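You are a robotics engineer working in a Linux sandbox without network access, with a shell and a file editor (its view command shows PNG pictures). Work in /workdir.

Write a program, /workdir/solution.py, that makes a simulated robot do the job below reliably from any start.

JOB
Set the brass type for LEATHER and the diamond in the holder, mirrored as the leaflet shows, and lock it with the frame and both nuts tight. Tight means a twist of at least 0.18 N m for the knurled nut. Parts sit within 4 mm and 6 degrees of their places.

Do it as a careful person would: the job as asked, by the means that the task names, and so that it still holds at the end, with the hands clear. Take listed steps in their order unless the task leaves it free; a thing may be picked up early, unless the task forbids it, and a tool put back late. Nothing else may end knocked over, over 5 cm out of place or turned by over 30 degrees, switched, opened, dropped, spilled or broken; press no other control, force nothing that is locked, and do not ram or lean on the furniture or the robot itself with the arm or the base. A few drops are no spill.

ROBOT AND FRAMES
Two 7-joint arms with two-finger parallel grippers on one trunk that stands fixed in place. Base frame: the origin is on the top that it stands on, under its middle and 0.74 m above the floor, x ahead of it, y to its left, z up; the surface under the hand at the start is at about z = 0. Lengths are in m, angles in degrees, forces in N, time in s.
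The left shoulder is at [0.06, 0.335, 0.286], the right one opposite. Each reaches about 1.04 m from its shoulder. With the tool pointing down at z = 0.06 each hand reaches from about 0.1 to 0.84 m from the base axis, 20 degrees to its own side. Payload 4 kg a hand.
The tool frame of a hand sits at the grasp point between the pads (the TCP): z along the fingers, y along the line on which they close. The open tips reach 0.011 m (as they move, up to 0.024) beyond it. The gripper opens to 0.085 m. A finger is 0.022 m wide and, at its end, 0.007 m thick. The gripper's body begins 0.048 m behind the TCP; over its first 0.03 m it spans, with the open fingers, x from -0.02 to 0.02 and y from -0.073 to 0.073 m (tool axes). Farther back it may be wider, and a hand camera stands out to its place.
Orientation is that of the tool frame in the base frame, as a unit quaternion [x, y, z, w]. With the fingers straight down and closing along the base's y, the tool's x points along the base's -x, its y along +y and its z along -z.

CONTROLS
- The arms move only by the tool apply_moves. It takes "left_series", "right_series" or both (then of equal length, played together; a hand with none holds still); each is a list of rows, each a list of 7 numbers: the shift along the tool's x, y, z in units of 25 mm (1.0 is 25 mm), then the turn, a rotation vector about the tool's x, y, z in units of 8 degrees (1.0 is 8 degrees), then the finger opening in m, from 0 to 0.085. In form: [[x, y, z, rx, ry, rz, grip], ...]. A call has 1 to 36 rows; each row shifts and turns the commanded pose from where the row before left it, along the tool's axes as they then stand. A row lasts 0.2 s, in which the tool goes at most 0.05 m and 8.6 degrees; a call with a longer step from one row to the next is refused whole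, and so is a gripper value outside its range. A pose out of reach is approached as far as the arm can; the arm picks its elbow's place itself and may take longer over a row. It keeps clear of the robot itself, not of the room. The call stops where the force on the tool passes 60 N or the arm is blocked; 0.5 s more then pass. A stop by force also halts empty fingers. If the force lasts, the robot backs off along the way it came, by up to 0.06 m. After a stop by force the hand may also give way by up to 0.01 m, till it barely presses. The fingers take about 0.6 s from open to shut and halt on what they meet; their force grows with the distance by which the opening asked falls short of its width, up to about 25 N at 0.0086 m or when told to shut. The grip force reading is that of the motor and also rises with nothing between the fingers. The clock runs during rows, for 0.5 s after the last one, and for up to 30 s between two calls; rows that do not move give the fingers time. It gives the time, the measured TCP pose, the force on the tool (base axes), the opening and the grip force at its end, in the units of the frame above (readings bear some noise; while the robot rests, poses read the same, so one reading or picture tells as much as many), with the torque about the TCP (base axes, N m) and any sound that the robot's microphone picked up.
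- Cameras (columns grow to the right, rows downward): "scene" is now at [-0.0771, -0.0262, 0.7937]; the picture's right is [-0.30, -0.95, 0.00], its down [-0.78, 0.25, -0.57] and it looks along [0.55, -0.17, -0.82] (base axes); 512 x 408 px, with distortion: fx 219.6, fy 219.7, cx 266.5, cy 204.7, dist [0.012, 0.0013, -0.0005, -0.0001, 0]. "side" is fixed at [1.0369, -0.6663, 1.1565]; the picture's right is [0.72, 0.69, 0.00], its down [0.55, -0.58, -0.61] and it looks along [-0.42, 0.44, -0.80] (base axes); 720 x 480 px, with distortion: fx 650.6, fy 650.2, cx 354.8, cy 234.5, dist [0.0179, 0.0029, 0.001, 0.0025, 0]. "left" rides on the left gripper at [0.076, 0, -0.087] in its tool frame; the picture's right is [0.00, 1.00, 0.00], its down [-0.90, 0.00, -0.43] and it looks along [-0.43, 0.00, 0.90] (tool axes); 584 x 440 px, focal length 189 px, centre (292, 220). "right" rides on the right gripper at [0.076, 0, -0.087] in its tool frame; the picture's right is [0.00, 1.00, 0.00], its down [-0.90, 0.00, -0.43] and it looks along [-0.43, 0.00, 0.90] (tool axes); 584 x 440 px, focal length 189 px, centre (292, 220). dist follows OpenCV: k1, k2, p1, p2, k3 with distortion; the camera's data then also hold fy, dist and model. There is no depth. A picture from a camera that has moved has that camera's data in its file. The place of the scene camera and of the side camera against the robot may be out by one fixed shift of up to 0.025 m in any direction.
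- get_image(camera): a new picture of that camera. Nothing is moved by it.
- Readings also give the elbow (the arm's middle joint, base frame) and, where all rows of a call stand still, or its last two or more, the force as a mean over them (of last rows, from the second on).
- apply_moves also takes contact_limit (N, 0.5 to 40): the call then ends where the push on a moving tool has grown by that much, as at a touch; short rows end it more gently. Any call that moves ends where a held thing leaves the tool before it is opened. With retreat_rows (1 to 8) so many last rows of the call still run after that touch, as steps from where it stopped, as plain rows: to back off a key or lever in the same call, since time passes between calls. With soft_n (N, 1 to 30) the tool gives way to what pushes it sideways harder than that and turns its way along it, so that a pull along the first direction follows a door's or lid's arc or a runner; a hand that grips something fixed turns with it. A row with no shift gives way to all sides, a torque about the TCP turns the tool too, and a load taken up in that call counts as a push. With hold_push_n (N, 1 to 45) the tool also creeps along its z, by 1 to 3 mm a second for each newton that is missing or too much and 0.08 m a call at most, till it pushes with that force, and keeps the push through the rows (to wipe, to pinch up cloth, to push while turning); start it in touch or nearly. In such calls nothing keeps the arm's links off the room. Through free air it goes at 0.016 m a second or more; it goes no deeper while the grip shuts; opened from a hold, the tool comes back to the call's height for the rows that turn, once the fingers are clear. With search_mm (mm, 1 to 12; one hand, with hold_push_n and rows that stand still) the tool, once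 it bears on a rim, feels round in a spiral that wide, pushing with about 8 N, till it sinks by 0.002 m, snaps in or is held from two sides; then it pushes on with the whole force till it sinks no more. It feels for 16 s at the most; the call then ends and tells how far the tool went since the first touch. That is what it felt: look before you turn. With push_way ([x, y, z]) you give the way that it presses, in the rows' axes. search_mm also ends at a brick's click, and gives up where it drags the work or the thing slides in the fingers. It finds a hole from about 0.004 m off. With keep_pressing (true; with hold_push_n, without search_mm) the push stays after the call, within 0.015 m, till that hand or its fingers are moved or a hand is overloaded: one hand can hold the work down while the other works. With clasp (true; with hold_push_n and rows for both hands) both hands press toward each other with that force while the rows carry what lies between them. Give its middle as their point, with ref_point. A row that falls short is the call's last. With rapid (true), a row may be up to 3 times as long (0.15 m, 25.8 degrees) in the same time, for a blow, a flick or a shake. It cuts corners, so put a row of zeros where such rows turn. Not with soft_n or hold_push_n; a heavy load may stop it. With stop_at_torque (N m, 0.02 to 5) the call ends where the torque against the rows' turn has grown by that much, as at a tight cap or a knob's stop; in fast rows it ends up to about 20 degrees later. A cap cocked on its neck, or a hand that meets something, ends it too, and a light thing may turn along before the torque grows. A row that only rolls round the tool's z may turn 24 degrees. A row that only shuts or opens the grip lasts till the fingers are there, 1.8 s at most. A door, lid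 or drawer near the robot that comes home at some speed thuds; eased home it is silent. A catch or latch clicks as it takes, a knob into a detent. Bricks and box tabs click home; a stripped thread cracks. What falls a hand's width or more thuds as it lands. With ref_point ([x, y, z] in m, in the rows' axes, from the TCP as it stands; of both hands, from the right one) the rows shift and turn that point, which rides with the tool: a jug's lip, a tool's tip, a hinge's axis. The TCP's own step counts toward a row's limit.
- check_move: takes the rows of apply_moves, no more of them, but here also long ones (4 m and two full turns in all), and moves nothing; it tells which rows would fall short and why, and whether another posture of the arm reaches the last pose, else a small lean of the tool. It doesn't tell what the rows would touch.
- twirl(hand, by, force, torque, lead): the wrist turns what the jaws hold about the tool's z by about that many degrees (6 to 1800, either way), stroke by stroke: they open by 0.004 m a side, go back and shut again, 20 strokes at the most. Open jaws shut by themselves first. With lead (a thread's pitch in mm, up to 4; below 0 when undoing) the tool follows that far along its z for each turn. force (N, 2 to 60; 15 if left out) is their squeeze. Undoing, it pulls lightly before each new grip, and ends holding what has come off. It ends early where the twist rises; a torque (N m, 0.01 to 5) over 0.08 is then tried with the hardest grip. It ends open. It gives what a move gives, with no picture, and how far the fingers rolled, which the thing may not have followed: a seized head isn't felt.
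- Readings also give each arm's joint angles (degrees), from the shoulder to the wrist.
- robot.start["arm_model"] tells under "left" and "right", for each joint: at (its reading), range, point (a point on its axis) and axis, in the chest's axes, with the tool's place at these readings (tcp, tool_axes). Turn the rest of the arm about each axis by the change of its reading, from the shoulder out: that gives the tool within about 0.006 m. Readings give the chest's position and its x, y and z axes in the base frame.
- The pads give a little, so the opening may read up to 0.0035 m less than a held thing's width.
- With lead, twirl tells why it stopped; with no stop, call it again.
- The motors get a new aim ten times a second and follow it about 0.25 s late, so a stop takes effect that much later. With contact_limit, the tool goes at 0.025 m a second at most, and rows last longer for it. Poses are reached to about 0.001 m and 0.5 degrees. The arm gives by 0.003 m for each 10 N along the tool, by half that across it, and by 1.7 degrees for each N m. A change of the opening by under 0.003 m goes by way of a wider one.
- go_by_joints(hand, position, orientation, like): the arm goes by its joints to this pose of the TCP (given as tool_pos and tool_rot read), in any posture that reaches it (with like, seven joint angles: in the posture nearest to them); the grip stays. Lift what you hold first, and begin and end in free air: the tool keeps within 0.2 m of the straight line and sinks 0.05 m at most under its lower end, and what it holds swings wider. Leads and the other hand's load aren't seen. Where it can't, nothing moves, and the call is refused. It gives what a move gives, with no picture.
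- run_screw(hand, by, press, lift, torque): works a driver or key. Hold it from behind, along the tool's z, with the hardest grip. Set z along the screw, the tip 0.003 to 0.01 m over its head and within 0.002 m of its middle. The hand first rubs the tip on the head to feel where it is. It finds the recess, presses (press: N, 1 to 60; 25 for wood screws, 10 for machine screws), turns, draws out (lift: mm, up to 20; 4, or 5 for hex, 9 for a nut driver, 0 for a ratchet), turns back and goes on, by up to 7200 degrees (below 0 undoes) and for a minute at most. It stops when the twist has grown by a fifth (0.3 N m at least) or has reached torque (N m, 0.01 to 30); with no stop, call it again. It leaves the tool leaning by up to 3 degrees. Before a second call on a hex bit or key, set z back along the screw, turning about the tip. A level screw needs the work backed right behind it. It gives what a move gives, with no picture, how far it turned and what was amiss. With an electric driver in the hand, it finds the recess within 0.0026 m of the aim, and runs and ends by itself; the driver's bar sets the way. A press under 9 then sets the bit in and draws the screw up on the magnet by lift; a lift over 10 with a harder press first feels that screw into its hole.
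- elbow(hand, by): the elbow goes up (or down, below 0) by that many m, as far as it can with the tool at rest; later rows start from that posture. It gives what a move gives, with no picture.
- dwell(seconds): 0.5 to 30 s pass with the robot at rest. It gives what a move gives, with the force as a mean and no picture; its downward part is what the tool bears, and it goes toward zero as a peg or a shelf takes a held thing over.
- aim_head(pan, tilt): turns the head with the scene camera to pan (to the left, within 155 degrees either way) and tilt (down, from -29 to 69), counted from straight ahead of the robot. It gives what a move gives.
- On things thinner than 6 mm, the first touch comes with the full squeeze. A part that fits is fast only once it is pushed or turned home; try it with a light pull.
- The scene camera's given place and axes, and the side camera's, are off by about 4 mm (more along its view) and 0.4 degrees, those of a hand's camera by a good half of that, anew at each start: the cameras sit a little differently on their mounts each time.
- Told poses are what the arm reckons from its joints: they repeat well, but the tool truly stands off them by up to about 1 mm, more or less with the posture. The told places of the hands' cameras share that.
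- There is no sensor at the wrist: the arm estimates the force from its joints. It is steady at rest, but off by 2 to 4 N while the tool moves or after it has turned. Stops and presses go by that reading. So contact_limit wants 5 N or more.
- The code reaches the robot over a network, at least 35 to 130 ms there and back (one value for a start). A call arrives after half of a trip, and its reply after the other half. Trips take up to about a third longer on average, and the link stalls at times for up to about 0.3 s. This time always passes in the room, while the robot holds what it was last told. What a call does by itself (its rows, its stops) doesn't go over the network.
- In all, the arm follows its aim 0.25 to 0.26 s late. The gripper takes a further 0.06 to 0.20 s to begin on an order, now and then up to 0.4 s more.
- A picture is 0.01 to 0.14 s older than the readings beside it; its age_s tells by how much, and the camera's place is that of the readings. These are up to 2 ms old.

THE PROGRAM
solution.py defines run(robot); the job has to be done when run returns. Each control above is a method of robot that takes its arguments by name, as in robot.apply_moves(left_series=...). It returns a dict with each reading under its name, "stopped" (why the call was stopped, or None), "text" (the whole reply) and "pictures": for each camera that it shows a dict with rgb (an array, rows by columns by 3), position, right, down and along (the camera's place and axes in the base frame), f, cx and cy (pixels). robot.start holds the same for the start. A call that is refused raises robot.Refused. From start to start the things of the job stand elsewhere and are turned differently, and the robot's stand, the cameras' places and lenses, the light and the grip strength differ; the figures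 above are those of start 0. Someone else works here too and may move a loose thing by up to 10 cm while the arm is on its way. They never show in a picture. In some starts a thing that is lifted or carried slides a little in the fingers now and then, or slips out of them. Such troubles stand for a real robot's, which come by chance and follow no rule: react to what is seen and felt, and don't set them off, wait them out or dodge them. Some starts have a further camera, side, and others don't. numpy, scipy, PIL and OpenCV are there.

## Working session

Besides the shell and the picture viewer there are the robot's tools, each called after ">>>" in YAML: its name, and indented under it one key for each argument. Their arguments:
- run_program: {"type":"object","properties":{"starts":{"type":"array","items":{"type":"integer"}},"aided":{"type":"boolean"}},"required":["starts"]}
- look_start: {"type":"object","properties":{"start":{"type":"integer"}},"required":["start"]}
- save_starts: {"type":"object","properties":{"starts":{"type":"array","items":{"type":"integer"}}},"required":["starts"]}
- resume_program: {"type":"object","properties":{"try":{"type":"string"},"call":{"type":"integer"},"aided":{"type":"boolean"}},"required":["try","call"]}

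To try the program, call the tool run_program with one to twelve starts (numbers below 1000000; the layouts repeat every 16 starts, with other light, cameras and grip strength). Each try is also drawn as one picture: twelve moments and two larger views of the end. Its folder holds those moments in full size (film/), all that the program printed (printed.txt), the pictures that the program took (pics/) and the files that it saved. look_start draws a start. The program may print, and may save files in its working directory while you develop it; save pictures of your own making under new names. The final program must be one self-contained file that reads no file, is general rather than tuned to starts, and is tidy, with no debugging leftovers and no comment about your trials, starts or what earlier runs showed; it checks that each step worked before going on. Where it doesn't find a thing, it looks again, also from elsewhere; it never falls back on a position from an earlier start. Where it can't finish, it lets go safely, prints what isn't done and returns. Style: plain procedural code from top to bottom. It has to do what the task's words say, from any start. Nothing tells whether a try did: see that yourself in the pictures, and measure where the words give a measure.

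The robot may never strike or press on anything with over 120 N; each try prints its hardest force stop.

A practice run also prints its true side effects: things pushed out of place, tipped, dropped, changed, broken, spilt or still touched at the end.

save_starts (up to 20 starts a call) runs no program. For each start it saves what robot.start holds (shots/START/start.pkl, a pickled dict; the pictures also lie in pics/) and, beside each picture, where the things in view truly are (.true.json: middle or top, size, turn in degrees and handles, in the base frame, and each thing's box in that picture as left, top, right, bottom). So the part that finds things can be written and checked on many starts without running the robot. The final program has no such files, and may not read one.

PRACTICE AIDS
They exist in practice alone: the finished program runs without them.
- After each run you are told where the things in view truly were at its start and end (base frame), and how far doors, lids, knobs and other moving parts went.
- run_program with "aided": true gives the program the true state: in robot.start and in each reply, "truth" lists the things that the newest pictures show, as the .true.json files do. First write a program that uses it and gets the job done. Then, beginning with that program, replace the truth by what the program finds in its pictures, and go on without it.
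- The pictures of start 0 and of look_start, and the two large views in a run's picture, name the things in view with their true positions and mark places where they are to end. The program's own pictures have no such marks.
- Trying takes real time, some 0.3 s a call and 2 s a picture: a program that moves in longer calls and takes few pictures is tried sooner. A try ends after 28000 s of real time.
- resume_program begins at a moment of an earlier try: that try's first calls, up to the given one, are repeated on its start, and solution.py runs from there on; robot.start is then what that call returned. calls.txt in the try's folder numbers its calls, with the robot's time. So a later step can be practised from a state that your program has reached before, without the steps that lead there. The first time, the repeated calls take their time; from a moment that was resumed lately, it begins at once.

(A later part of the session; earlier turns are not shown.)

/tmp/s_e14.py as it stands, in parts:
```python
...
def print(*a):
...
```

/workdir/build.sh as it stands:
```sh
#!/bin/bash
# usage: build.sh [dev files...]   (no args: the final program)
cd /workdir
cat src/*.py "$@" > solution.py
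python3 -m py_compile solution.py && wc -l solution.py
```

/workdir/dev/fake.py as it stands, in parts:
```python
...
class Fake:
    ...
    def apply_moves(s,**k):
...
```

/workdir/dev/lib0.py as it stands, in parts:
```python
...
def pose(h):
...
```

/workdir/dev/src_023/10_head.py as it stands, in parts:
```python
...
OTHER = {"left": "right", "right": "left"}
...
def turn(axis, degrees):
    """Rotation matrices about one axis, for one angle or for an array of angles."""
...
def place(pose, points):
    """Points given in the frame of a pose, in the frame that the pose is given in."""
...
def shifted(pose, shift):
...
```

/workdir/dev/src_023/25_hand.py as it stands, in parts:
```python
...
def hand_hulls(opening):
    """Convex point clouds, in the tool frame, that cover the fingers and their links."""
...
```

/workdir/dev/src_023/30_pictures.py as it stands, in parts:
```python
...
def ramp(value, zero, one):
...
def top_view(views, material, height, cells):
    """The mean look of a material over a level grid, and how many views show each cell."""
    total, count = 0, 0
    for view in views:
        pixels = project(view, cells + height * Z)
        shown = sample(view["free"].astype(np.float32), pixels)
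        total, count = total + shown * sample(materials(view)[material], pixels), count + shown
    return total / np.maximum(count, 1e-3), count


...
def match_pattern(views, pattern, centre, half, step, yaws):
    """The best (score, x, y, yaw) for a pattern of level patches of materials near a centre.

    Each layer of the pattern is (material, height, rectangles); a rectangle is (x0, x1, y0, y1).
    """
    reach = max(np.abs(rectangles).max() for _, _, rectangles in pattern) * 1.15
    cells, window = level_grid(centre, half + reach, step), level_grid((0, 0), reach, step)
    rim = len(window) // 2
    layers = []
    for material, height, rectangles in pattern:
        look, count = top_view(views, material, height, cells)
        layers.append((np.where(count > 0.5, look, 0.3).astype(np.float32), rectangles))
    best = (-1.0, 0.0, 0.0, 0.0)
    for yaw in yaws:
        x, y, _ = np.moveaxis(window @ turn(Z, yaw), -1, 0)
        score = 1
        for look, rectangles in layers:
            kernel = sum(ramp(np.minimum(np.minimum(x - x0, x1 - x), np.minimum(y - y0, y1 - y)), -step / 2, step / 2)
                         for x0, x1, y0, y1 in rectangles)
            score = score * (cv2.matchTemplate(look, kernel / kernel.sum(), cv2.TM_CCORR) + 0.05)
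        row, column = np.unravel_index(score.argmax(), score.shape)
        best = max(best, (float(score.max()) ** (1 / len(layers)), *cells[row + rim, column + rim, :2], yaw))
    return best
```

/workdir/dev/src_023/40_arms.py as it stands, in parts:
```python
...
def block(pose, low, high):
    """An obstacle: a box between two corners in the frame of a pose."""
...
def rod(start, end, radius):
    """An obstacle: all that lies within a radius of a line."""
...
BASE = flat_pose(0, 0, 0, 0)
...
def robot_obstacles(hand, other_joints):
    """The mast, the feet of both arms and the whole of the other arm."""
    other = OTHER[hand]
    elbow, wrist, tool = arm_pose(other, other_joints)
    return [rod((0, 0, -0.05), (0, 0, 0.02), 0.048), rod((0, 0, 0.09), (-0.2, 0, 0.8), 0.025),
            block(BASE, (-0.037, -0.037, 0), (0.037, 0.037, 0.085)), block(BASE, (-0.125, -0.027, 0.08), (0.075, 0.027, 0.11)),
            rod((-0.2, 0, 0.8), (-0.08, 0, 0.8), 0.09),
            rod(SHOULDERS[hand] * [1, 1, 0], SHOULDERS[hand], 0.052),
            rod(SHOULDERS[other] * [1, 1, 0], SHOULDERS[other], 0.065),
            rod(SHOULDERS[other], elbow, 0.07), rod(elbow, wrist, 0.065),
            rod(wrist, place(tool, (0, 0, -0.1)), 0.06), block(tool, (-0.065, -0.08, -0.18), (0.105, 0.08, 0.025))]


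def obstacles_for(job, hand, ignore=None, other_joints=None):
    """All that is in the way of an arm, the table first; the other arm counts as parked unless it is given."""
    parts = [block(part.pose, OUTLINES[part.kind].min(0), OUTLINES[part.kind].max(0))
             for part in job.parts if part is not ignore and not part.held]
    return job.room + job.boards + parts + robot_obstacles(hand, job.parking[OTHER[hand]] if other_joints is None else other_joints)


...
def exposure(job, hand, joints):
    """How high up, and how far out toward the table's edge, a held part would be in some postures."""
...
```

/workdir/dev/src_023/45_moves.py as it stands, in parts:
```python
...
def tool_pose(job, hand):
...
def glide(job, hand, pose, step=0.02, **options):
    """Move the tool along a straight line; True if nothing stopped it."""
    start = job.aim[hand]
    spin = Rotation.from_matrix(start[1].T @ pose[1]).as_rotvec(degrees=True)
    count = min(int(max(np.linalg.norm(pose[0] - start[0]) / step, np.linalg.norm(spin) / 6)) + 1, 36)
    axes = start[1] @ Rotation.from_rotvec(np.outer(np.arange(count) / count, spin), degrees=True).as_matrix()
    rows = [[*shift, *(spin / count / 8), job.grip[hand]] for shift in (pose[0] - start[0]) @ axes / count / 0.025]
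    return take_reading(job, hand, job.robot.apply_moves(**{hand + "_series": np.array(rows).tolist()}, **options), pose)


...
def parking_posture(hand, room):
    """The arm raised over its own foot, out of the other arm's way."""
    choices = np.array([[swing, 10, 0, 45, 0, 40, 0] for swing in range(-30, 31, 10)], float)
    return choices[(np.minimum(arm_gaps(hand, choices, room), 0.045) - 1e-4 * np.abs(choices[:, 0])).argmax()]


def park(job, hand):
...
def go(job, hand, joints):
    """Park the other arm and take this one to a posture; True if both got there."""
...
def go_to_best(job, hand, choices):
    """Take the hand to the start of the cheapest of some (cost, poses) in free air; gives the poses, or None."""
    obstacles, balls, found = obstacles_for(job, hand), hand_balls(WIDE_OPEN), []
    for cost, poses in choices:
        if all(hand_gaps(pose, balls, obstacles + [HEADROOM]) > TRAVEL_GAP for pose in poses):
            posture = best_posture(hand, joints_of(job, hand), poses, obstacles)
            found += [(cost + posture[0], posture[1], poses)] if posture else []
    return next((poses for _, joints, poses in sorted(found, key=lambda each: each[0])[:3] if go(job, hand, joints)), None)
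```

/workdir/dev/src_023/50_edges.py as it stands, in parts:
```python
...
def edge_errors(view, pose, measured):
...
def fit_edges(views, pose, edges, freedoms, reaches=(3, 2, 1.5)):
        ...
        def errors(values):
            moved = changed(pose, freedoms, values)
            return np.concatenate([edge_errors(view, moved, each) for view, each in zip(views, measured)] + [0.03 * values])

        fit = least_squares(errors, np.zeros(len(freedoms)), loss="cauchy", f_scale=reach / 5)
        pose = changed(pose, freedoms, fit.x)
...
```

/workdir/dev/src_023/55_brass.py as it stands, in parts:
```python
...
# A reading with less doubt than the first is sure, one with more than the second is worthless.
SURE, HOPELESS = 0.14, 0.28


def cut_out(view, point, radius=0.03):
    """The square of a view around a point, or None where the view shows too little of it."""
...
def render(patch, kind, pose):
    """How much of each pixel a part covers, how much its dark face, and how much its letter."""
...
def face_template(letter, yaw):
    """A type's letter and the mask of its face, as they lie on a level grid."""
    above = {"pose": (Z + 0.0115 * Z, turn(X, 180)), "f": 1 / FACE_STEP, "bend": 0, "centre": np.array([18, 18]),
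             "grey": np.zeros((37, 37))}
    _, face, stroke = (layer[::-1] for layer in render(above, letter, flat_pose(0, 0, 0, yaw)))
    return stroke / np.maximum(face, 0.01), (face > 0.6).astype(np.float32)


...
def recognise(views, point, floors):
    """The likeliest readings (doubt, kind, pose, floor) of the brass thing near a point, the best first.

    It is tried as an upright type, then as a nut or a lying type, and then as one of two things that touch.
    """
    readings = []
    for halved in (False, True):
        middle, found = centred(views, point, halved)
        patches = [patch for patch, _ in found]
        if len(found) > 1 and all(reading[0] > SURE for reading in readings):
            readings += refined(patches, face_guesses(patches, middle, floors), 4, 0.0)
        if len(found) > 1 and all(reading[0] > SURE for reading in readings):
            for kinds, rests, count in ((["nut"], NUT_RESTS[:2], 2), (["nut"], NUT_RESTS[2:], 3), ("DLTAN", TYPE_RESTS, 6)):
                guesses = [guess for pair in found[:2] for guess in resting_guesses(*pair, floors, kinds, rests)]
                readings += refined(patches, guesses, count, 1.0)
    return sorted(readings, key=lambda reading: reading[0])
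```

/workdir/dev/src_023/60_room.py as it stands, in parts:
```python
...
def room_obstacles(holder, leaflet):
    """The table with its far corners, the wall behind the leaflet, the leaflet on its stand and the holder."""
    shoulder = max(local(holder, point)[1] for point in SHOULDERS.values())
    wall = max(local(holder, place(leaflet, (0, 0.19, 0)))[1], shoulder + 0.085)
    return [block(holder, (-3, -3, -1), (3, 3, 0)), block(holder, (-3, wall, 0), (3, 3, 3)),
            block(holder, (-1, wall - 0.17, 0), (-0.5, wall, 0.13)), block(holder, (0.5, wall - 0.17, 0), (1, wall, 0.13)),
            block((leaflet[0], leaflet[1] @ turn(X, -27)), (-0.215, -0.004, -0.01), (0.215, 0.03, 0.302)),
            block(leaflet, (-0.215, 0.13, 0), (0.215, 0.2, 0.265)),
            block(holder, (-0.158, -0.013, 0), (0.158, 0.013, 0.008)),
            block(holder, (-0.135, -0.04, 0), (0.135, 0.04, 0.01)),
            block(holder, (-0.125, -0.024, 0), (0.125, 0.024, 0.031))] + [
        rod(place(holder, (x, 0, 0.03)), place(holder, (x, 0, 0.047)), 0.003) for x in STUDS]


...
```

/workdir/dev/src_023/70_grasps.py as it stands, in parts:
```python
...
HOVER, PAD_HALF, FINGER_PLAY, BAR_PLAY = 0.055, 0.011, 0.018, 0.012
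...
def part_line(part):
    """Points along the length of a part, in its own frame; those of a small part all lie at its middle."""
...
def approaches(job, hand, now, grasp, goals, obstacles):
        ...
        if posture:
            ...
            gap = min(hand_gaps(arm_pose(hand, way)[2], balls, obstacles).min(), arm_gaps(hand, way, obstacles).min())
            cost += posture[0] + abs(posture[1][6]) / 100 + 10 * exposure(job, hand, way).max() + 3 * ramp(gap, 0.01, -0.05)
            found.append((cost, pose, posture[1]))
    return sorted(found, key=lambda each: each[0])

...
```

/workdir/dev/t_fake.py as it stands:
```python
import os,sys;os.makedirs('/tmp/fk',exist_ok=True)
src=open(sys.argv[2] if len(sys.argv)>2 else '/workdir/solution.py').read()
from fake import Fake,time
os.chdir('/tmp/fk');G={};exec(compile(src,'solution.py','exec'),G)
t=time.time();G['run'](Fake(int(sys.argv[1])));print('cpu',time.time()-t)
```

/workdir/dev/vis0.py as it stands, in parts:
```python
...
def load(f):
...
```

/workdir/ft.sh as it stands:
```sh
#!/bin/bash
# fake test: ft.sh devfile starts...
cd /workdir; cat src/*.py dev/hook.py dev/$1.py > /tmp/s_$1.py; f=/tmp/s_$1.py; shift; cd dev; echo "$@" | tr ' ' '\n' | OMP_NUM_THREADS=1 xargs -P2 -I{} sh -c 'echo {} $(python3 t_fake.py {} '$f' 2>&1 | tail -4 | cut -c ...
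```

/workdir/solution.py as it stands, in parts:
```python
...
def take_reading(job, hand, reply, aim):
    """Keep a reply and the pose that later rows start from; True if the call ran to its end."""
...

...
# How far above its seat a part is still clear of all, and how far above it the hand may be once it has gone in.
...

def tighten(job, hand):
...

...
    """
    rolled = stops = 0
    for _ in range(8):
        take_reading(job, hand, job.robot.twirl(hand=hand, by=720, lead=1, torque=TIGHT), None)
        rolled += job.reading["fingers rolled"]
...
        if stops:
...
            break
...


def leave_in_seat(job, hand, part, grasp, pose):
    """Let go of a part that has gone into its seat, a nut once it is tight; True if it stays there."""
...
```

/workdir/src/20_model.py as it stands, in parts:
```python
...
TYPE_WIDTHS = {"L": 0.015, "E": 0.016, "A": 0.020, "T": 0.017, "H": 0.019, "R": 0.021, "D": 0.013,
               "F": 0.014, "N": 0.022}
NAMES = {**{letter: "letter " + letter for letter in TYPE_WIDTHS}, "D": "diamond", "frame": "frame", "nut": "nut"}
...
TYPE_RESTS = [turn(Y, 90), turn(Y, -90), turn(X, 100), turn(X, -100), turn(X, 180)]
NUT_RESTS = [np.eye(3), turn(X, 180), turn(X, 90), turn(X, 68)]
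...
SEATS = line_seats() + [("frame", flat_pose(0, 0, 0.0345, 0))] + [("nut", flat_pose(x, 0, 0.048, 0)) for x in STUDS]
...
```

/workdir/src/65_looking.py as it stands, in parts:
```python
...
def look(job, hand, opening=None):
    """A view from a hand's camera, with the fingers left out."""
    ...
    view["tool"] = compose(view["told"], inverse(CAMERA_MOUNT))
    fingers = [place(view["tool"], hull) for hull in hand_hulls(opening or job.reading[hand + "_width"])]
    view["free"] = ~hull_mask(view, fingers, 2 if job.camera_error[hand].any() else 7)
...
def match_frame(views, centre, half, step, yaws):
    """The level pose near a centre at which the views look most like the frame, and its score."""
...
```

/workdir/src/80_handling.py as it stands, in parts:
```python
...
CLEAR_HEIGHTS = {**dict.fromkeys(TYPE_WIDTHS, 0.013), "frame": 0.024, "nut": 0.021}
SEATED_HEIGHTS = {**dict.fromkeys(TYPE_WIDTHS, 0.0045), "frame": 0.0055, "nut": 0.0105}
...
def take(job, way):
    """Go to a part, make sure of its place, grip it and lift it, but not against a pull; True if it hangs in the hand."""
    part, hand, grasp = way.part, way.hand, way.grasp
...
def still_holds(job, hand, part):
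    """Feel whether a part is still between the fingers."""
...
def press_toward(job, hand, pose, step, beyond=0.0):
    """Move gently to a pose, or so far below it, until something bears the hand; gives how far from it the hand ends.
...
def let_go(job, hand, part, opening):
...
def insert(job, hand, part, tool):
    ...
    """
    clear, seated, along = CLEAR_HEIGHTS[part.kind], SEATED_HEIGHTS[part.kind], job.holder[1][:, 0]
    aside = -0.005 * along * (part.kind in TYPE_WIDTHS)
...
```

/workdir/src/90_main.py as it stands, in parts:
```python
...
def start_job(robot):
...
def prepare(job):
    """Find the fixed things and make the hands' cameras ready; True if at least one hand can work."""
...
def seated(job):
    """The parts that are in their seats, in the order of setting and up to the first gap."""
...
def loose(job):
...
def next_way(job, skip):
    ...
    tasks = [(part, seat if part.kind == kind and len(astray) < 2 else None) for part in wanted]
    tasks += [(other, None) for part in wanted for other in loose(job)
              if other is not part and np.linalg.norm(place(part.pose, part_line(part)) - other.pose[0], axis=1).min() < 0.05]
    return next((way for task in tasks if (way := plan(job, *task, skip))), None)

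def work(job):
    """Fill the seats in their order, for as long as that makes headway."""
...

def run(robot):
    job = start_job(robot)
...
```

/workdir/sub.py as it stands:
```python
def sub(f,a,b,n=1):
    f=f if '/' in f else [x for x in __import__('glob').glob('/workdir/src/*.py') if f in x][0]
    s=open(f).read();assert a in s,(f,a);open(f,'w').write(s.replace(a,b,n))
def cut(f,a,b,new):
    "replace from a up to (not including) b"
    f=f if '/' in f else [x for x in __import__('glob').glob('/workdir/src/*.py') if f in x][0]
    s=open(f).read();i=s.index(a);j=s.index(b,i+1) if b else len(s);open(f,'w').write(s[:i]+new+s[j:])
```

>>> resume_program:
  try: "024_start86"
  call: 353
  aided: true

```text
start 86: the program ran to its end; ended at 1049 s after 351 calls; force stops 0; side effects: none; picture: runs/029_start86/film.png
truly, at the start (base frame, m): letter l type middle [0.406, -0.005, 0.012], turned 63.0 degrees; letter e type middle [0.285, -0.256, 0.012], turned 135.0 degrees; letter a type middle [0.297, 0.08, 0.021], turned -132.0 degrees; letter t type middle [-0.041, -0.116, 0.012], turned -23.0 degrees; letter h type middle [0.426, -0.115, 0.012], turned -21.0 degrees; letter e type middle [0.328, -0.327, 0.012], turned 169.0 degrees; letter r type middle [0.495, -0.118, 0.012], turned -28.0 degrees; diamond type middle [0.191, -0.151, 0.012], turned 9.0 degrees; locking frame middle [0.558, -0.512, 0.024], turned 48.0 degrees; knurled nut middle [0.566, -0.304, 0.012], turned 137.0 degrees; knurled nut middle [0.54, -0.176, 0.012], turned -73.0 degrees; leaflet middle [0.673, -0.068, 0.133], turned -50.0 degrees; frame rest middle [0.587, -0.539, 0.011], turned -42.0 degrees; type board middle [0.217, 0.038, 0.005], turned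 -39.0 degrees
truly, at the end (base frame, m): letter l type middle [0.439, -0.286, 0.036], turned -45.0 degrees; letter e type middle [0.377, -0.224, 0.036], turned -45.0 degrees; letter a type middle [0.415, -0.262, 0.036], turned -45.0 degrees; letter t type middle [0.402, -0.249, 0.036], turned -45.0 degrees; letter h type middle [0.389, -0.236, 0.036], turned -45.0 degrees; letter e type middle [0.428, -0.275, 0.036], turned -45.0 degrees; letter r type middle [0.364, -0.211, 0.036], turned -45.0 degrees; diamond type middle [0.352, -0.199, 0.036], turned -45.0 degrees; locking frame middle [0.395, -0.241, 0.035], turned -45.0 degrees; knurled nut middle [0.32, -0.168, 0.048], turned -64.0 degrees; type board middle [0.217, 0.038, 0.005], turned -39.0 degrees; letter n type middle [0.158, 0.006, 0.021], turned -41.0 degrees; letter f type middle [0.156, 0.087, 0.021], turned -34.0 degrees; leaflet middle [0.673, -0.068, 0.133], turned -50.0 degrees
-7.0 -126.5 0.0389
```

```bash
cd /workdir; cat runs/028*/log.txt; echo; cat runs/029*/log.txt; ./build.sh
```

```text
0 12.0 -65.8 0.0256 [0.0, 0.0, -0.02, -0.01, -0.02, -0.03] -0.013 -0.07 0.012 diff 0.057
1 9.0 -68.1 0.0256 [-0.01, -0.01, -0.03, -0.01, -0.02, 0.0] -0.013 -0.03 0.013 diff 0.017
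2 6.0 -70.4 0.0256 [0.04, 0.03, 0.03, 0.03, 0.01, 0.01] 0.025 -0.1 0.015 diff 0.125
3 3.0 -72.7 0.0256 [0.01, -0.01, -0.03, -0.03, -0.03, -0.04] -0.022 -0.077 0.007 diff 0.055
4 0.0 -75.0 0.0256 [0.04, 0.0, 0.0, -0.02, 0.0, 0.0] 0.003 -0.017 0.011 diff 0.02
5 -3.0 -77.2 0.0256 [0.02, -0.05, -0.06, -0.06, -0.06, -0.06] -0.045 -0.105 0.015 diff 0.06
6 -6.0 -79.3 0.0256 [-0.1, -0.11, -0.13, -0.14, -0.14, -0.14] -0.127 -0.183 0.009 diff 0.057
7 -8.0 -81.4 0.0256 [0.13, 0.08, 0.04, 0.0, 0.03, 0.02] 0.05 -0.04 0.018 diff 0.09
8 -9.0 -83.7 0.026 [0.11, 0.07, 0.05, 0.03, 0.07, 0.04] 0.062 0.012 0.017 diff 0.05
9 -9.0 -86.0 0.026 [0.09, 0.04, 0.07, 0.02, 0.03, 0.01] 0.043 -0.112 0.015 diff 0.155
10 -10.0 -88.3 0.026 [-0.02, -0.07, -0.04, -0.06, -0.02, -0.04] -0.042 -0.05 0.019 diff 0.008
11 -10.0 -90.6 0.026 [0.02, 0.04, 0.01, -0.01, -0.03, -0.05] -0.003 -0.057 0.014 diff 0.053
12 -10.0 -92.9 0.0256 [-0.13, -0.14, -0.16, -0.18, -0.19, -0.15] -0.158 -0.14 0.012 diff -0.018
13 -10.0 -95.1 0.0256 [-0.04, -0.08, -0.12, -0.11, -0.12, -0.12] -0.098 -0.038 0.018 diff -0.06
14 -10.0 -97.3 0.0252 [-0.04, -0.01, 0.0, -0.06, -0.09, -0.1] -0.05 -0.107 0.011 diff 0.057
15 -10.0 -99.3 0.0252 [0.07, 0.01, -0.03, -0.02, 0.0, -0.02] 0.002 -0.113 0.023 diff 0.115
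16 -12.0 -101.7 0.0252 [0.1, 0.01, -0.02, -0.06, -0.02, 0.04] 0.008 -0.018 0.012 diff 0.027
17 -14.0 -103.7 0.0252 [0.11, 0.07, 0.0, -0.03, -0.05, -0.08] 0.003 -0.127 0.015 diff 0.13
18 -15.0 -106.2 0.0256 [0.04, -0.05, -0.06, -0.09, -0.09, -0.06] -0.052 -0.122 0.013 diff 0.07
19 -15.0 -108.4 0.0256 [0.07, 0.04, 0.02, -0.06, -0.04, -0.07] -0.007 -0.103 0.021 diff 0.097
20 -15.0 -110.8 0.026 [-0.03, -0.06, -0.13, -0.08, -0.1, -0.16] -0.093 -0.165 0.008 diff 0.072
21 -15.0 -113.2 0.026 [-0.01, -0.06, -0.04, -0.05, -0.06, -0.03] -0.042 -0.065 0.013 diff 0.023
pull -1 0.0783 [-9.8, -9.7, -9.6, -9.4] [1.3, 1.4, 1.2, 1.2]
pull 1 0.0718 [10.6, 10.7, 10.6, 10.5] [0.4, 0.3, 0.2, 0.4]
pull -1 0.0792 [-10.7, -10.9, -10.8, -10.8] [0.7, 0.7, 0.8, 0.7]
pull 1 0.0719 [10.6, 10.6, 10.6, 10.6] [0.7, 0.8, 0.6, 0.5]

0 -10.0 -57.1 0.0252 [-0.24, -0.25, -0.26, -0.25, -0.27, -0.25] -0.253 -0.263 0.005 diff 0.01
1 -14.0 -59.2 0.0252 [-0.24, -0.27, -0.23, -0.23, -0.25, -0.25] -0.245 -0.267 0.015 diff 0.022
2 -17.0 -60.9 0.0252 [-0.32, -0.32, -0.32, -0.32, -0.32, -0.33] -0.322 -0.328 0.007 diff 0.007
3 -20.0 -63.2 0.0252 [-0.27, -0.28, -0.28, -0.29, -0.27, -0.28] -0.278 -0.275 0.005 diff -0.003
4 -23.0 -64.8 0.0252 [-0.33, -0.34, -0.33, -0.34, -0.32, -0.32] -0.33 -0.32 0.006 diff -0.01
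5 -26.0 -67.0 0.0252 [-0.36, -0.37, -0.37, -0.37, -0.36, -0.37] -0.367 -0.368 0.009 diff 0.002
6 -29.0 -69.0 0.0252 [-0.23, -0.25, -0.25, -0.26, -0.26, -0.26] -0.252 -0.282 0.009 diff 0.03
7 -32.0 -71.1 0.0252 [-0.2, -0.19, -0.2, -0.2, -0.2, -0.19] -0.197 -0.243 0.005 diff 0.047
8 -35.0 -73.4 0.0252 [-0.17, -0.2, -0.23, -0.25, -0.25, -0.26] -0.227 -0.305 0.005 diff 0.078
9 -38.0 -75.5 0.0252 [-0.17, -0.28, -0.28, -0.27, -0.28, -0.33] -0.268 -0.297 0.014 diff 0.028
10 -41.0 -77.3 0.0252 [-0.19, -0.29, -0.29, -0.34, -0.41, -0.32] -0.307 -0.323 0.005 diff 0.017
11 -44.0 -79.5 0.0252 [-0.12, -0.17, -0.25, -0.23, -0.31, -0.25] -0.222 -0.307 0.009 diff 0.085
12 -47.0 -81.3 0.0252 [-0.1, -0.16, -0.21, -0.19, -0.32, -0.45] -0.238 -0.355 0.021 diff 0.117
13 -50.0 -83.7 0.0252 [-0.1, -0.14, -0.24, -0.23, -0.25, -0.23] -0.198 -0.37 0.006 diff 0.172
14 -52.0 -86.0 0.0252 [-0.13, -0.21, -0.29, -0.31, -0.35, -0.34] -0.272 -0.412 0.016 diff 0.14
15 -55.0 -87.4 0.0252 [-0.14, -0.18, -0.23, -0.24, -0.28, -0.32] -0.232 -0.328 0.007 diff 0.097
16 -57.0 -89.4 0.0252 [-0.02, -0.23, -0.31, -0.33, -0.25, -0.21] -0.225 -0.447 0.017 diff 0.222
17 -59.0 -91.8 0.0252 [0.07, -0.07, -0.1, -0.11, -0.12, -0.08] -0.068 -0.412 0.007 diff 0.343
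18 -61.0 -94.0 0.0256 [0.13, -0.04, -0.18, -0.26, -0.39, -0.38] -0.187 -0.445 0.005 diff 0.258
19 -63.0 -95.7 0.0256 [0.0, 0.05, -0.22, -0.56, -0.38, -0.1] -0.202 -0.49 0.008 diff 0.288
20 -63.0 -97.9 0.0256 [-0.08, -0.41, -0.36, -0.39, -0.53, -0.25] -0.337 -0.452 0.007 diff 0.115
21 -64.0 -100.0 0.026 [-0.19, -0.28, -0.34, -0.52, -0.21, -0.4] -0.323 -0.437 0.007 diff 0.113
pull -1 0.074 [-23.4, -23.1, -23.8, -23.3] [-1.4, -1.6, -1.5, -1.2]
pull 1 0.0744 [21.2, 21.5, 21.5, 21.0] [-1.3, -1.2, -1.1, -1.0]
pull -1 0.0741 [-25.3, -25.4, -24.6, -24.9] [-0.7, -0.7, -0.7, -0.8]
pull 1 0.0736 [21.9, 21.9, 21.2, 20.8] [-1.8, -1.7, -1.9, -1.9]
1691 solution.py
```

```bash
cd /workdir
python3 - <<'E'
from sub import *
cut('80_handling','def tighten(job, hand):','def leave_in_seat',
'''def tighten(job, hand):
    """Run the nut in the hand down its stud; True once it has gone down and twice withstood the twist that is asked.

    After each such stop the pads twist it harder, over several ribs of its knurl if they slip.
    """
    rolled = stops = 0
    for _ in range(8):
        take_reading(job, hand, job.robot.twirl(hand=hand, by=720, lead=1, torque=TIGHT), None)
        rolled += job.reading["fingers rolled"]
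        stops = stops + 1 if "torque asked" in (job.reading["stopped"] or "") and rolled > LEAST_ROLL else 0
        if stops:
            take_reading(job, hand, job.robot.twirl(hand=hand, by=90, torque=2 * TIGHT), None)
        if stops == 2 or rolled > MOST_ROLL:
            break
    return stops == 2


''')
sub('80_handling','TOUCH, CAUGHT, TIGHT = 9, 20, 0.2','''# Forces (N) that mean a touch and a part that is caught, and the twist (N m) of a tight nut.
TOUCH, CAUGHT, TIGHT = 9, 20, 0.18
# A nut that is stiff before the first of these rolls is cocked; one that is free after the second has missed its thread.
LEAST_ROLL, MOST_ROLL = 1400, 3600''')
E
./build.sh; awk 'length>120{print FILENAME":"FNR": "length}' src/*.py; python3 -m pyflakes solution.py 2>&1 | head; python3 - <<'E'
import ast,re,collections
s=open('/workdir/solution.py').read();t=ast.parse(s)
names=[n.name for n in t.body if isinstance(n,ast.FunctionDef)]
for n in t.body:
    if isinstance(n,ast.Assign):
        names+=[x.id for tg in n.targets for x in ast.walk(tg) if isinstance(x,ast.Name) and isinstance(x.ctx,ast.Store)]
loads=collections.Counter(x.id for x in ast.walk(t) if isinstance(x,ast.Name) and isinstance(x.ctx,ast.Load))
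print('unused',[n for n in names if not loads[n]])
for f in t.body:
    if isinstance(f,ast.FunctionDef):
        L={x.id for x in ast.walk(f) if isinstance(x,ast.Name) and isinstance(x.ctx,ast.Load)}
        St={x.id for x in ast.walk(f) if isinstance(x,ast.Name) and isinstance(x.ctx,ast.Store)}|{a.arg for x in ast.walk(f) if isinstance(x,ast.arguments) for a in x.args}
        if St-L-{'_'}: print(f.name,'unused locals',St-L-{'_'})
        if St&set(names): print(f.name,'shadows',St&set(names))
E
grep -n "opening=None\|look(job, hand, \|job.hands\b" solution.py | head -30
```

```text
1694 solution.py
src/40_arms.py:83: 127
src/40_arms.py:95: 132
src/45_moves.py:31: 121
src/45_moves.py:85: 123
src/50_edges.py:60: 124
src/55_brass.py:184: 124
src/60_room.py:10: 123
src/70_grasps.py:141: 124
src/80_handling.py:7: 121
src/80_handling.py:45: 122
src/80_handling.py:153: 122
src/90_main.py:118: 126
python3.13: No module named pyflakes
unused ['run']
match_pattern shadows {'look', 'rim'}
parking_posture shadows {'swing'}
face_template shadows {'above'}
insert shadows {'seated'}
953:def look(job, hand, opening=None):
1000:    for hand in job.hands:
1103:        here = tool_pose(job, job.hands[0])[0]
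1265:    for hand in job.hands:
1270:                found.append((cost + reach[0] + 3 * (hand != job.hands[0]), hand, grasp, reach[1]))
1574:            job.hands = sorted(HANDS, key=lambda hand: local(job.holder, SHOULDERS[hand])[1])
1586:    for hand in job.hands[::-1]:
1590:    job.hands = [hand for hand in job.hands if hand in job.holder_for]
1591:    return bool(job.hands)
1689:    for hand in job.hands:
```

```bash
cd /workdir; python3 - <<'E'
from sub import *
sub('40_arms','''            block(BASE, (-0.037, -0.037, 0), (0.037, 0.037, 0.085)), block(BASE, (-0.125, -0.027, 0.08), (0.075, 0.027, 0.11)),
            rod((-0.2, 0, 0.8), (-0.08, 0, 0.8), 0.09),
''','''            block(BASE, (-0.037, -0.037, 0), (0.037, 0.037, 0.085)),
            block(BASE, (-0.125, -0.027, 0.08), (0.075, 0.027, 0.11)), rod((-0.2, 0, 0.8), (-0.08, 0, 0.8), 0.09),
''')
sub('40_arms','''    return job.room + job.boards + parts + robot_obstacles(hand, job.parking[OTHER[hand]] if other_joints is None else other_joints)
''','''    other_joints = job.parking[OTHER[hand]] if other_joints is None else other_joints
    return job.room + job.boards + parts + robot_obstacles(hand, other_joints)
''')
sub('45_moves','''    return take_reading(job, hand, job.robot.apply_moves(**{hand + "_series": np.array(rows).tolist()}, **options), pose)
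''','''    reply = job.robot.apply_moves(**{hand + "_series": np.array(rows).tolist()}, **options)
    return take_reading(job, hand, reply, pose)
''')
sub('45_moves','''    return next((poses for _, joints, poses in sorted(found, key=lambda each: each[0])[:3] if go(job, hand, joints)), None)
''','''    found.sort(key=lambda each: each[0])
    return next((poses for _, joints, poses in found[:3] if go(job, hand, joints)), None)
''')
sub('45_moves','''[[swing, 10, 0, 45, 0, 40, 0] for swing in range(-30, 31, 10)]''','''[[first, 10, 0, 45, 0, 40, 0] for first in range(-30, 31, 10)]''')
sub('50_edges','''            return np.concatenate([edge_errors(view, moved, each) for view, each in zip(views, measured)] + [0.03 * values])
''','''            return np.concatenate([edge_errors(view, moved, each) for view, each in zip(views, measured)]
                                  + [0.03 * values])
''')
sub('55_brass','''            for kinds, rests, count in ((["nut"], NUT_RESTS[:2], 2), (["nut"], NUT_RESTS[2:], 3), ("DLTAN", TYPE_RESTS, 6)):
''','''            for kinds, rests, count in OTHER_STANCES:
''')
sub('55_brass','''SURE, HOPELESS = 0.14, 0.28
''','''SURE, HOPELESS = 0.14, 0.28
# What else than an upright type a brass thing may be: the kinds, their ways to rest, how many guesses are followed up.
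OTHER_STANCES = ((["nut"], NUT_RESTS[:2], 2), (["nut"], NUT_RESTS[2:], 3), ("DLTAN", TYPE_RESTS, 6))
''')
sub('55_brass','''    above = {"pose"''','''    camera = {"pose"''')
sub('55_brass','''             "grey": np.zeros((37, 37))}''','''              "grey": np.zeros((37, 37))}''')
sub('55_brass','render(above, letter','render(camera, letter')
sub('60_room','''            block(holder, (-1, wall - 0.17, 0), (-0.5, wall, 0.13)), block(holder, (0.5, wall - 0.17, 0), (1, wall, 0.13)),
''','''            block(holder, (-1, wall - 0.17, 0), (-0.5, wall, 0.13)),
            block(holder, (0.5, wall - 0.17, 0), (1, wall, 0.13)),
''')
sub('70_grasps','''            cost += posture[0] + abs(posture[1][6]) / 100 + 10 * exposure(job, hand, way).max() + 3 * ramp(gap, 0.01, -0.05)
            found.append((cost, pose, posture[1]))
''','''            risk = 10 * exposure(job, hand, way).max() + 3 * ramp(gap, 0.01, -0.05)
            found.append((cost + posture[0] + abs(posture[1][6]) / 100 + risk, pose, posture[1]))
''')
sub('80_handling','''# A nut that is stiff before the first of these rolls is cocked; one that is free after the second has missed its thread.''',
'''# A nut that is stiff before the first of these rolls is cocked; if free after the second, it has missed its thread.''')
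sub('80_handling','''"""Go to a part, make sure of its place, grip it and lift it, but not against a pull; True if it hangs in the hand."""''',
'''"""Go to a part, make sure of its place, grip it and lift it unless it is caught; True if it hangs in the hand."""''')
cut('80_handling','    clear, seated, along =','def tighten','''    clear, sunk, along = CLEAR_HEIGHTS[part.kind], SEATED_HEIGHTS[part.kind], job.holder[1][:, 0]
    aside = -0.005 * along * (part.kind in TYPE_WIDTHS)

    def height():
        return tool_pose(job, hand)[0][2] - tool[0][2]

    def short():
        return along @ (tool[0] - tool_pose(job, hand)[0])

    glide(job, hand, shifted(tool, aside + (clear + 0.02) * Z))
    if press_toward(job, hand, shifted(tool, aside + clear * Z), 0.005) < 0.003 and still_holds(job, hand, part):
        press_toward(job, hand, shifted(tool, clear * Z), 0.003)
        press_toward(job, hand, tool, 0.002, beyond=0.004)
        for _ in range(3):
            if height() > sunk and still_holds(job, hand, part):
                reply = job.robot.apply_moves(**{hand + "_series": [[0] * 7] * 2}, hold_push_n=10, search_mm=4,
                                              push_way=(-job.aim[hand][1][2]).tolist())
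                take_reading(job, hand, reply, None)
                if aside.any() and height() < sunk:
                    press_toward(job, hand, shifted(job.aim[hand], short() * along), 0.002)
        if height() < sunk and (not aside.any() or abs(short()) < 0.003) and still_holds(job, hand, part):
            return True
    glide(job, hand, shifted(job.aim[hand], (HOVER - height()) * Z), 0.005)
    return False


''')
sub('90_main','''    tasks += [(other, None) for part in wanted for other in loose(job)
              if other is not part and np.linalg.norm(place(part.pose, part_line(part)) - other.pose[0], axis=1).min() < 0.05]
''','''    tasks += [(other, None) for part in wanted for other in loose(job) if other is not part
              and np.linalg.norm(place(part.pose, part_line(part)) - other.pose[0], axis=1).min() < 0.05]
''')
sub('30_pictures','''    total, count = 0, 0
''','''    total = count = np.zeros(cells.shape[:2])
''')
cut('30_pictures','    rim = len(window) // 2',None,'''    margin = len(window) // 2
    layers = []
    for material, height, rectangles in pattern:
        likeness, count = top_view(views, material, height, cells)
        layers.append((np.where(count > 0.5, likeness, 0.3).astype(np.float32), rectangles))
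    best = (-1.0, 0.0, 0.0, 0.0)
    for yaw in yaws:
        x, y, _ = np.moveaxis(window @ turn(Z, yaw), -1, 0)
        score = 1
        for likeness, rectangles in layers:
            kernel = sum(ramp(np.minimum(np.minimum(x - x0, x1 - x), np.minimum(y - y0, y1 - y)), -step / 2, step / 2)
                         for x0, x1, y0, y1 in rectangles)
            score = score * (cv2.matchTemplate(likeness, kernel / kernel.sum(), cv2.TM_CCORR) + 0.05)
        row, column = np.unravel_index(score.argmax(), score.shape)
        best = max(best, (float(score.max()) ** (1 / len(layers)), *cells[row + margin, column + margin, :2], yaw))
    return best
''')
sub('65_looking','def look(job, hand, opening=None):','def look(job, hand):')
sub('65_looking','hand_hulls(opening or job.reading[hand + "_width"])','hand_hulls(job.reading[hand + "_width"])')
cut('90_main','def run(robot):',None,'''def withdraw(job):
    """Lower whatever is still held until something bears it, let go of it, and take the hands away."""
    for hand, part in itertools.product(job.hands, job.parts):
        if part.held and len(job.load[hand]):
            press_toward(job, hand, shifted(job.aim[hand], -job.aim[hand][0][2] * Z), 0.005)
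            let_go(job, hand, part, job.reading[hand + "_width"] + BAR_PLAY)
    for hand in job.hands:
        park(job, hand)


def run(robot):
    job = start_job(robot)
    if not prepare(job):
        print("Nothing is done: the holder and the leaflet were not found.")
        return
    try:
        work(job)
    except robot.Refused as refusal:
        print("The robot refused a move:", refusal)
    withdraw(job)
    done = seated(job)
    missing = ["setting the " + NAMES[kind] for kind, _ in SEATS[len(done):]]
    missing += ["tightening a nut" for part in done if part.kind == "nut" and not part.tight]
    print("Not done: " + ", ".join(missing) if missing else "Done: the type is set and locked.")
''')
E
./build.sh; awk 'length>120{print FILENAME":"FNR": "length}' src/*.py
python3 -c "
import numpy as np
c=np.zeros((0,3));print(np.unravel_index(np.argsort(c.ravel())[:300],c.shape))
v=np.zeros((0,7));print(v[[]].shape)"
./py <<'E'
print(match_frame([],np.zeros(3),0.1,0.006,range(0,180,30))[1])
E
./ft.sh e13 1 4 10 15
```

```text
1715 solution.py
(array([], dtype=int64), array([], dtype=int64))
(0, 7)
0.3500000405439086
1 L:r E:l A:r T:r H:r E:r R:r D:r frame:r-15 nut:r15>r nut:r40>r cpu 15.38568663597107
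4 L:r-15>r-33>r E:l A:r T:r>r H:r E:r R:l D:r frame:r35 nut:r nut:r15>r cpu 23.154366970062256
10 L:l E:l A:l T:l H:l E:l R:l D:l-35#1>l frame:l-15 nut:l nut:r cpu 7.274281024932861
15 L:r E:r-35^5>r A:r T:r H:l E:r>r R:r D:r frame:r-15 nut:r-15>r nut:r cpu 18.079150915145874
```

```bash
cd /workdir; sed -i "s/^_P=.*/_P={'type':(0.35,4),'frame':(0.3,1),'nut':(0.4,2)}/" dev/chaos.py; ./build.sh dev/hook.py dev/chaos.py
```

```text
1821 solution.py
```

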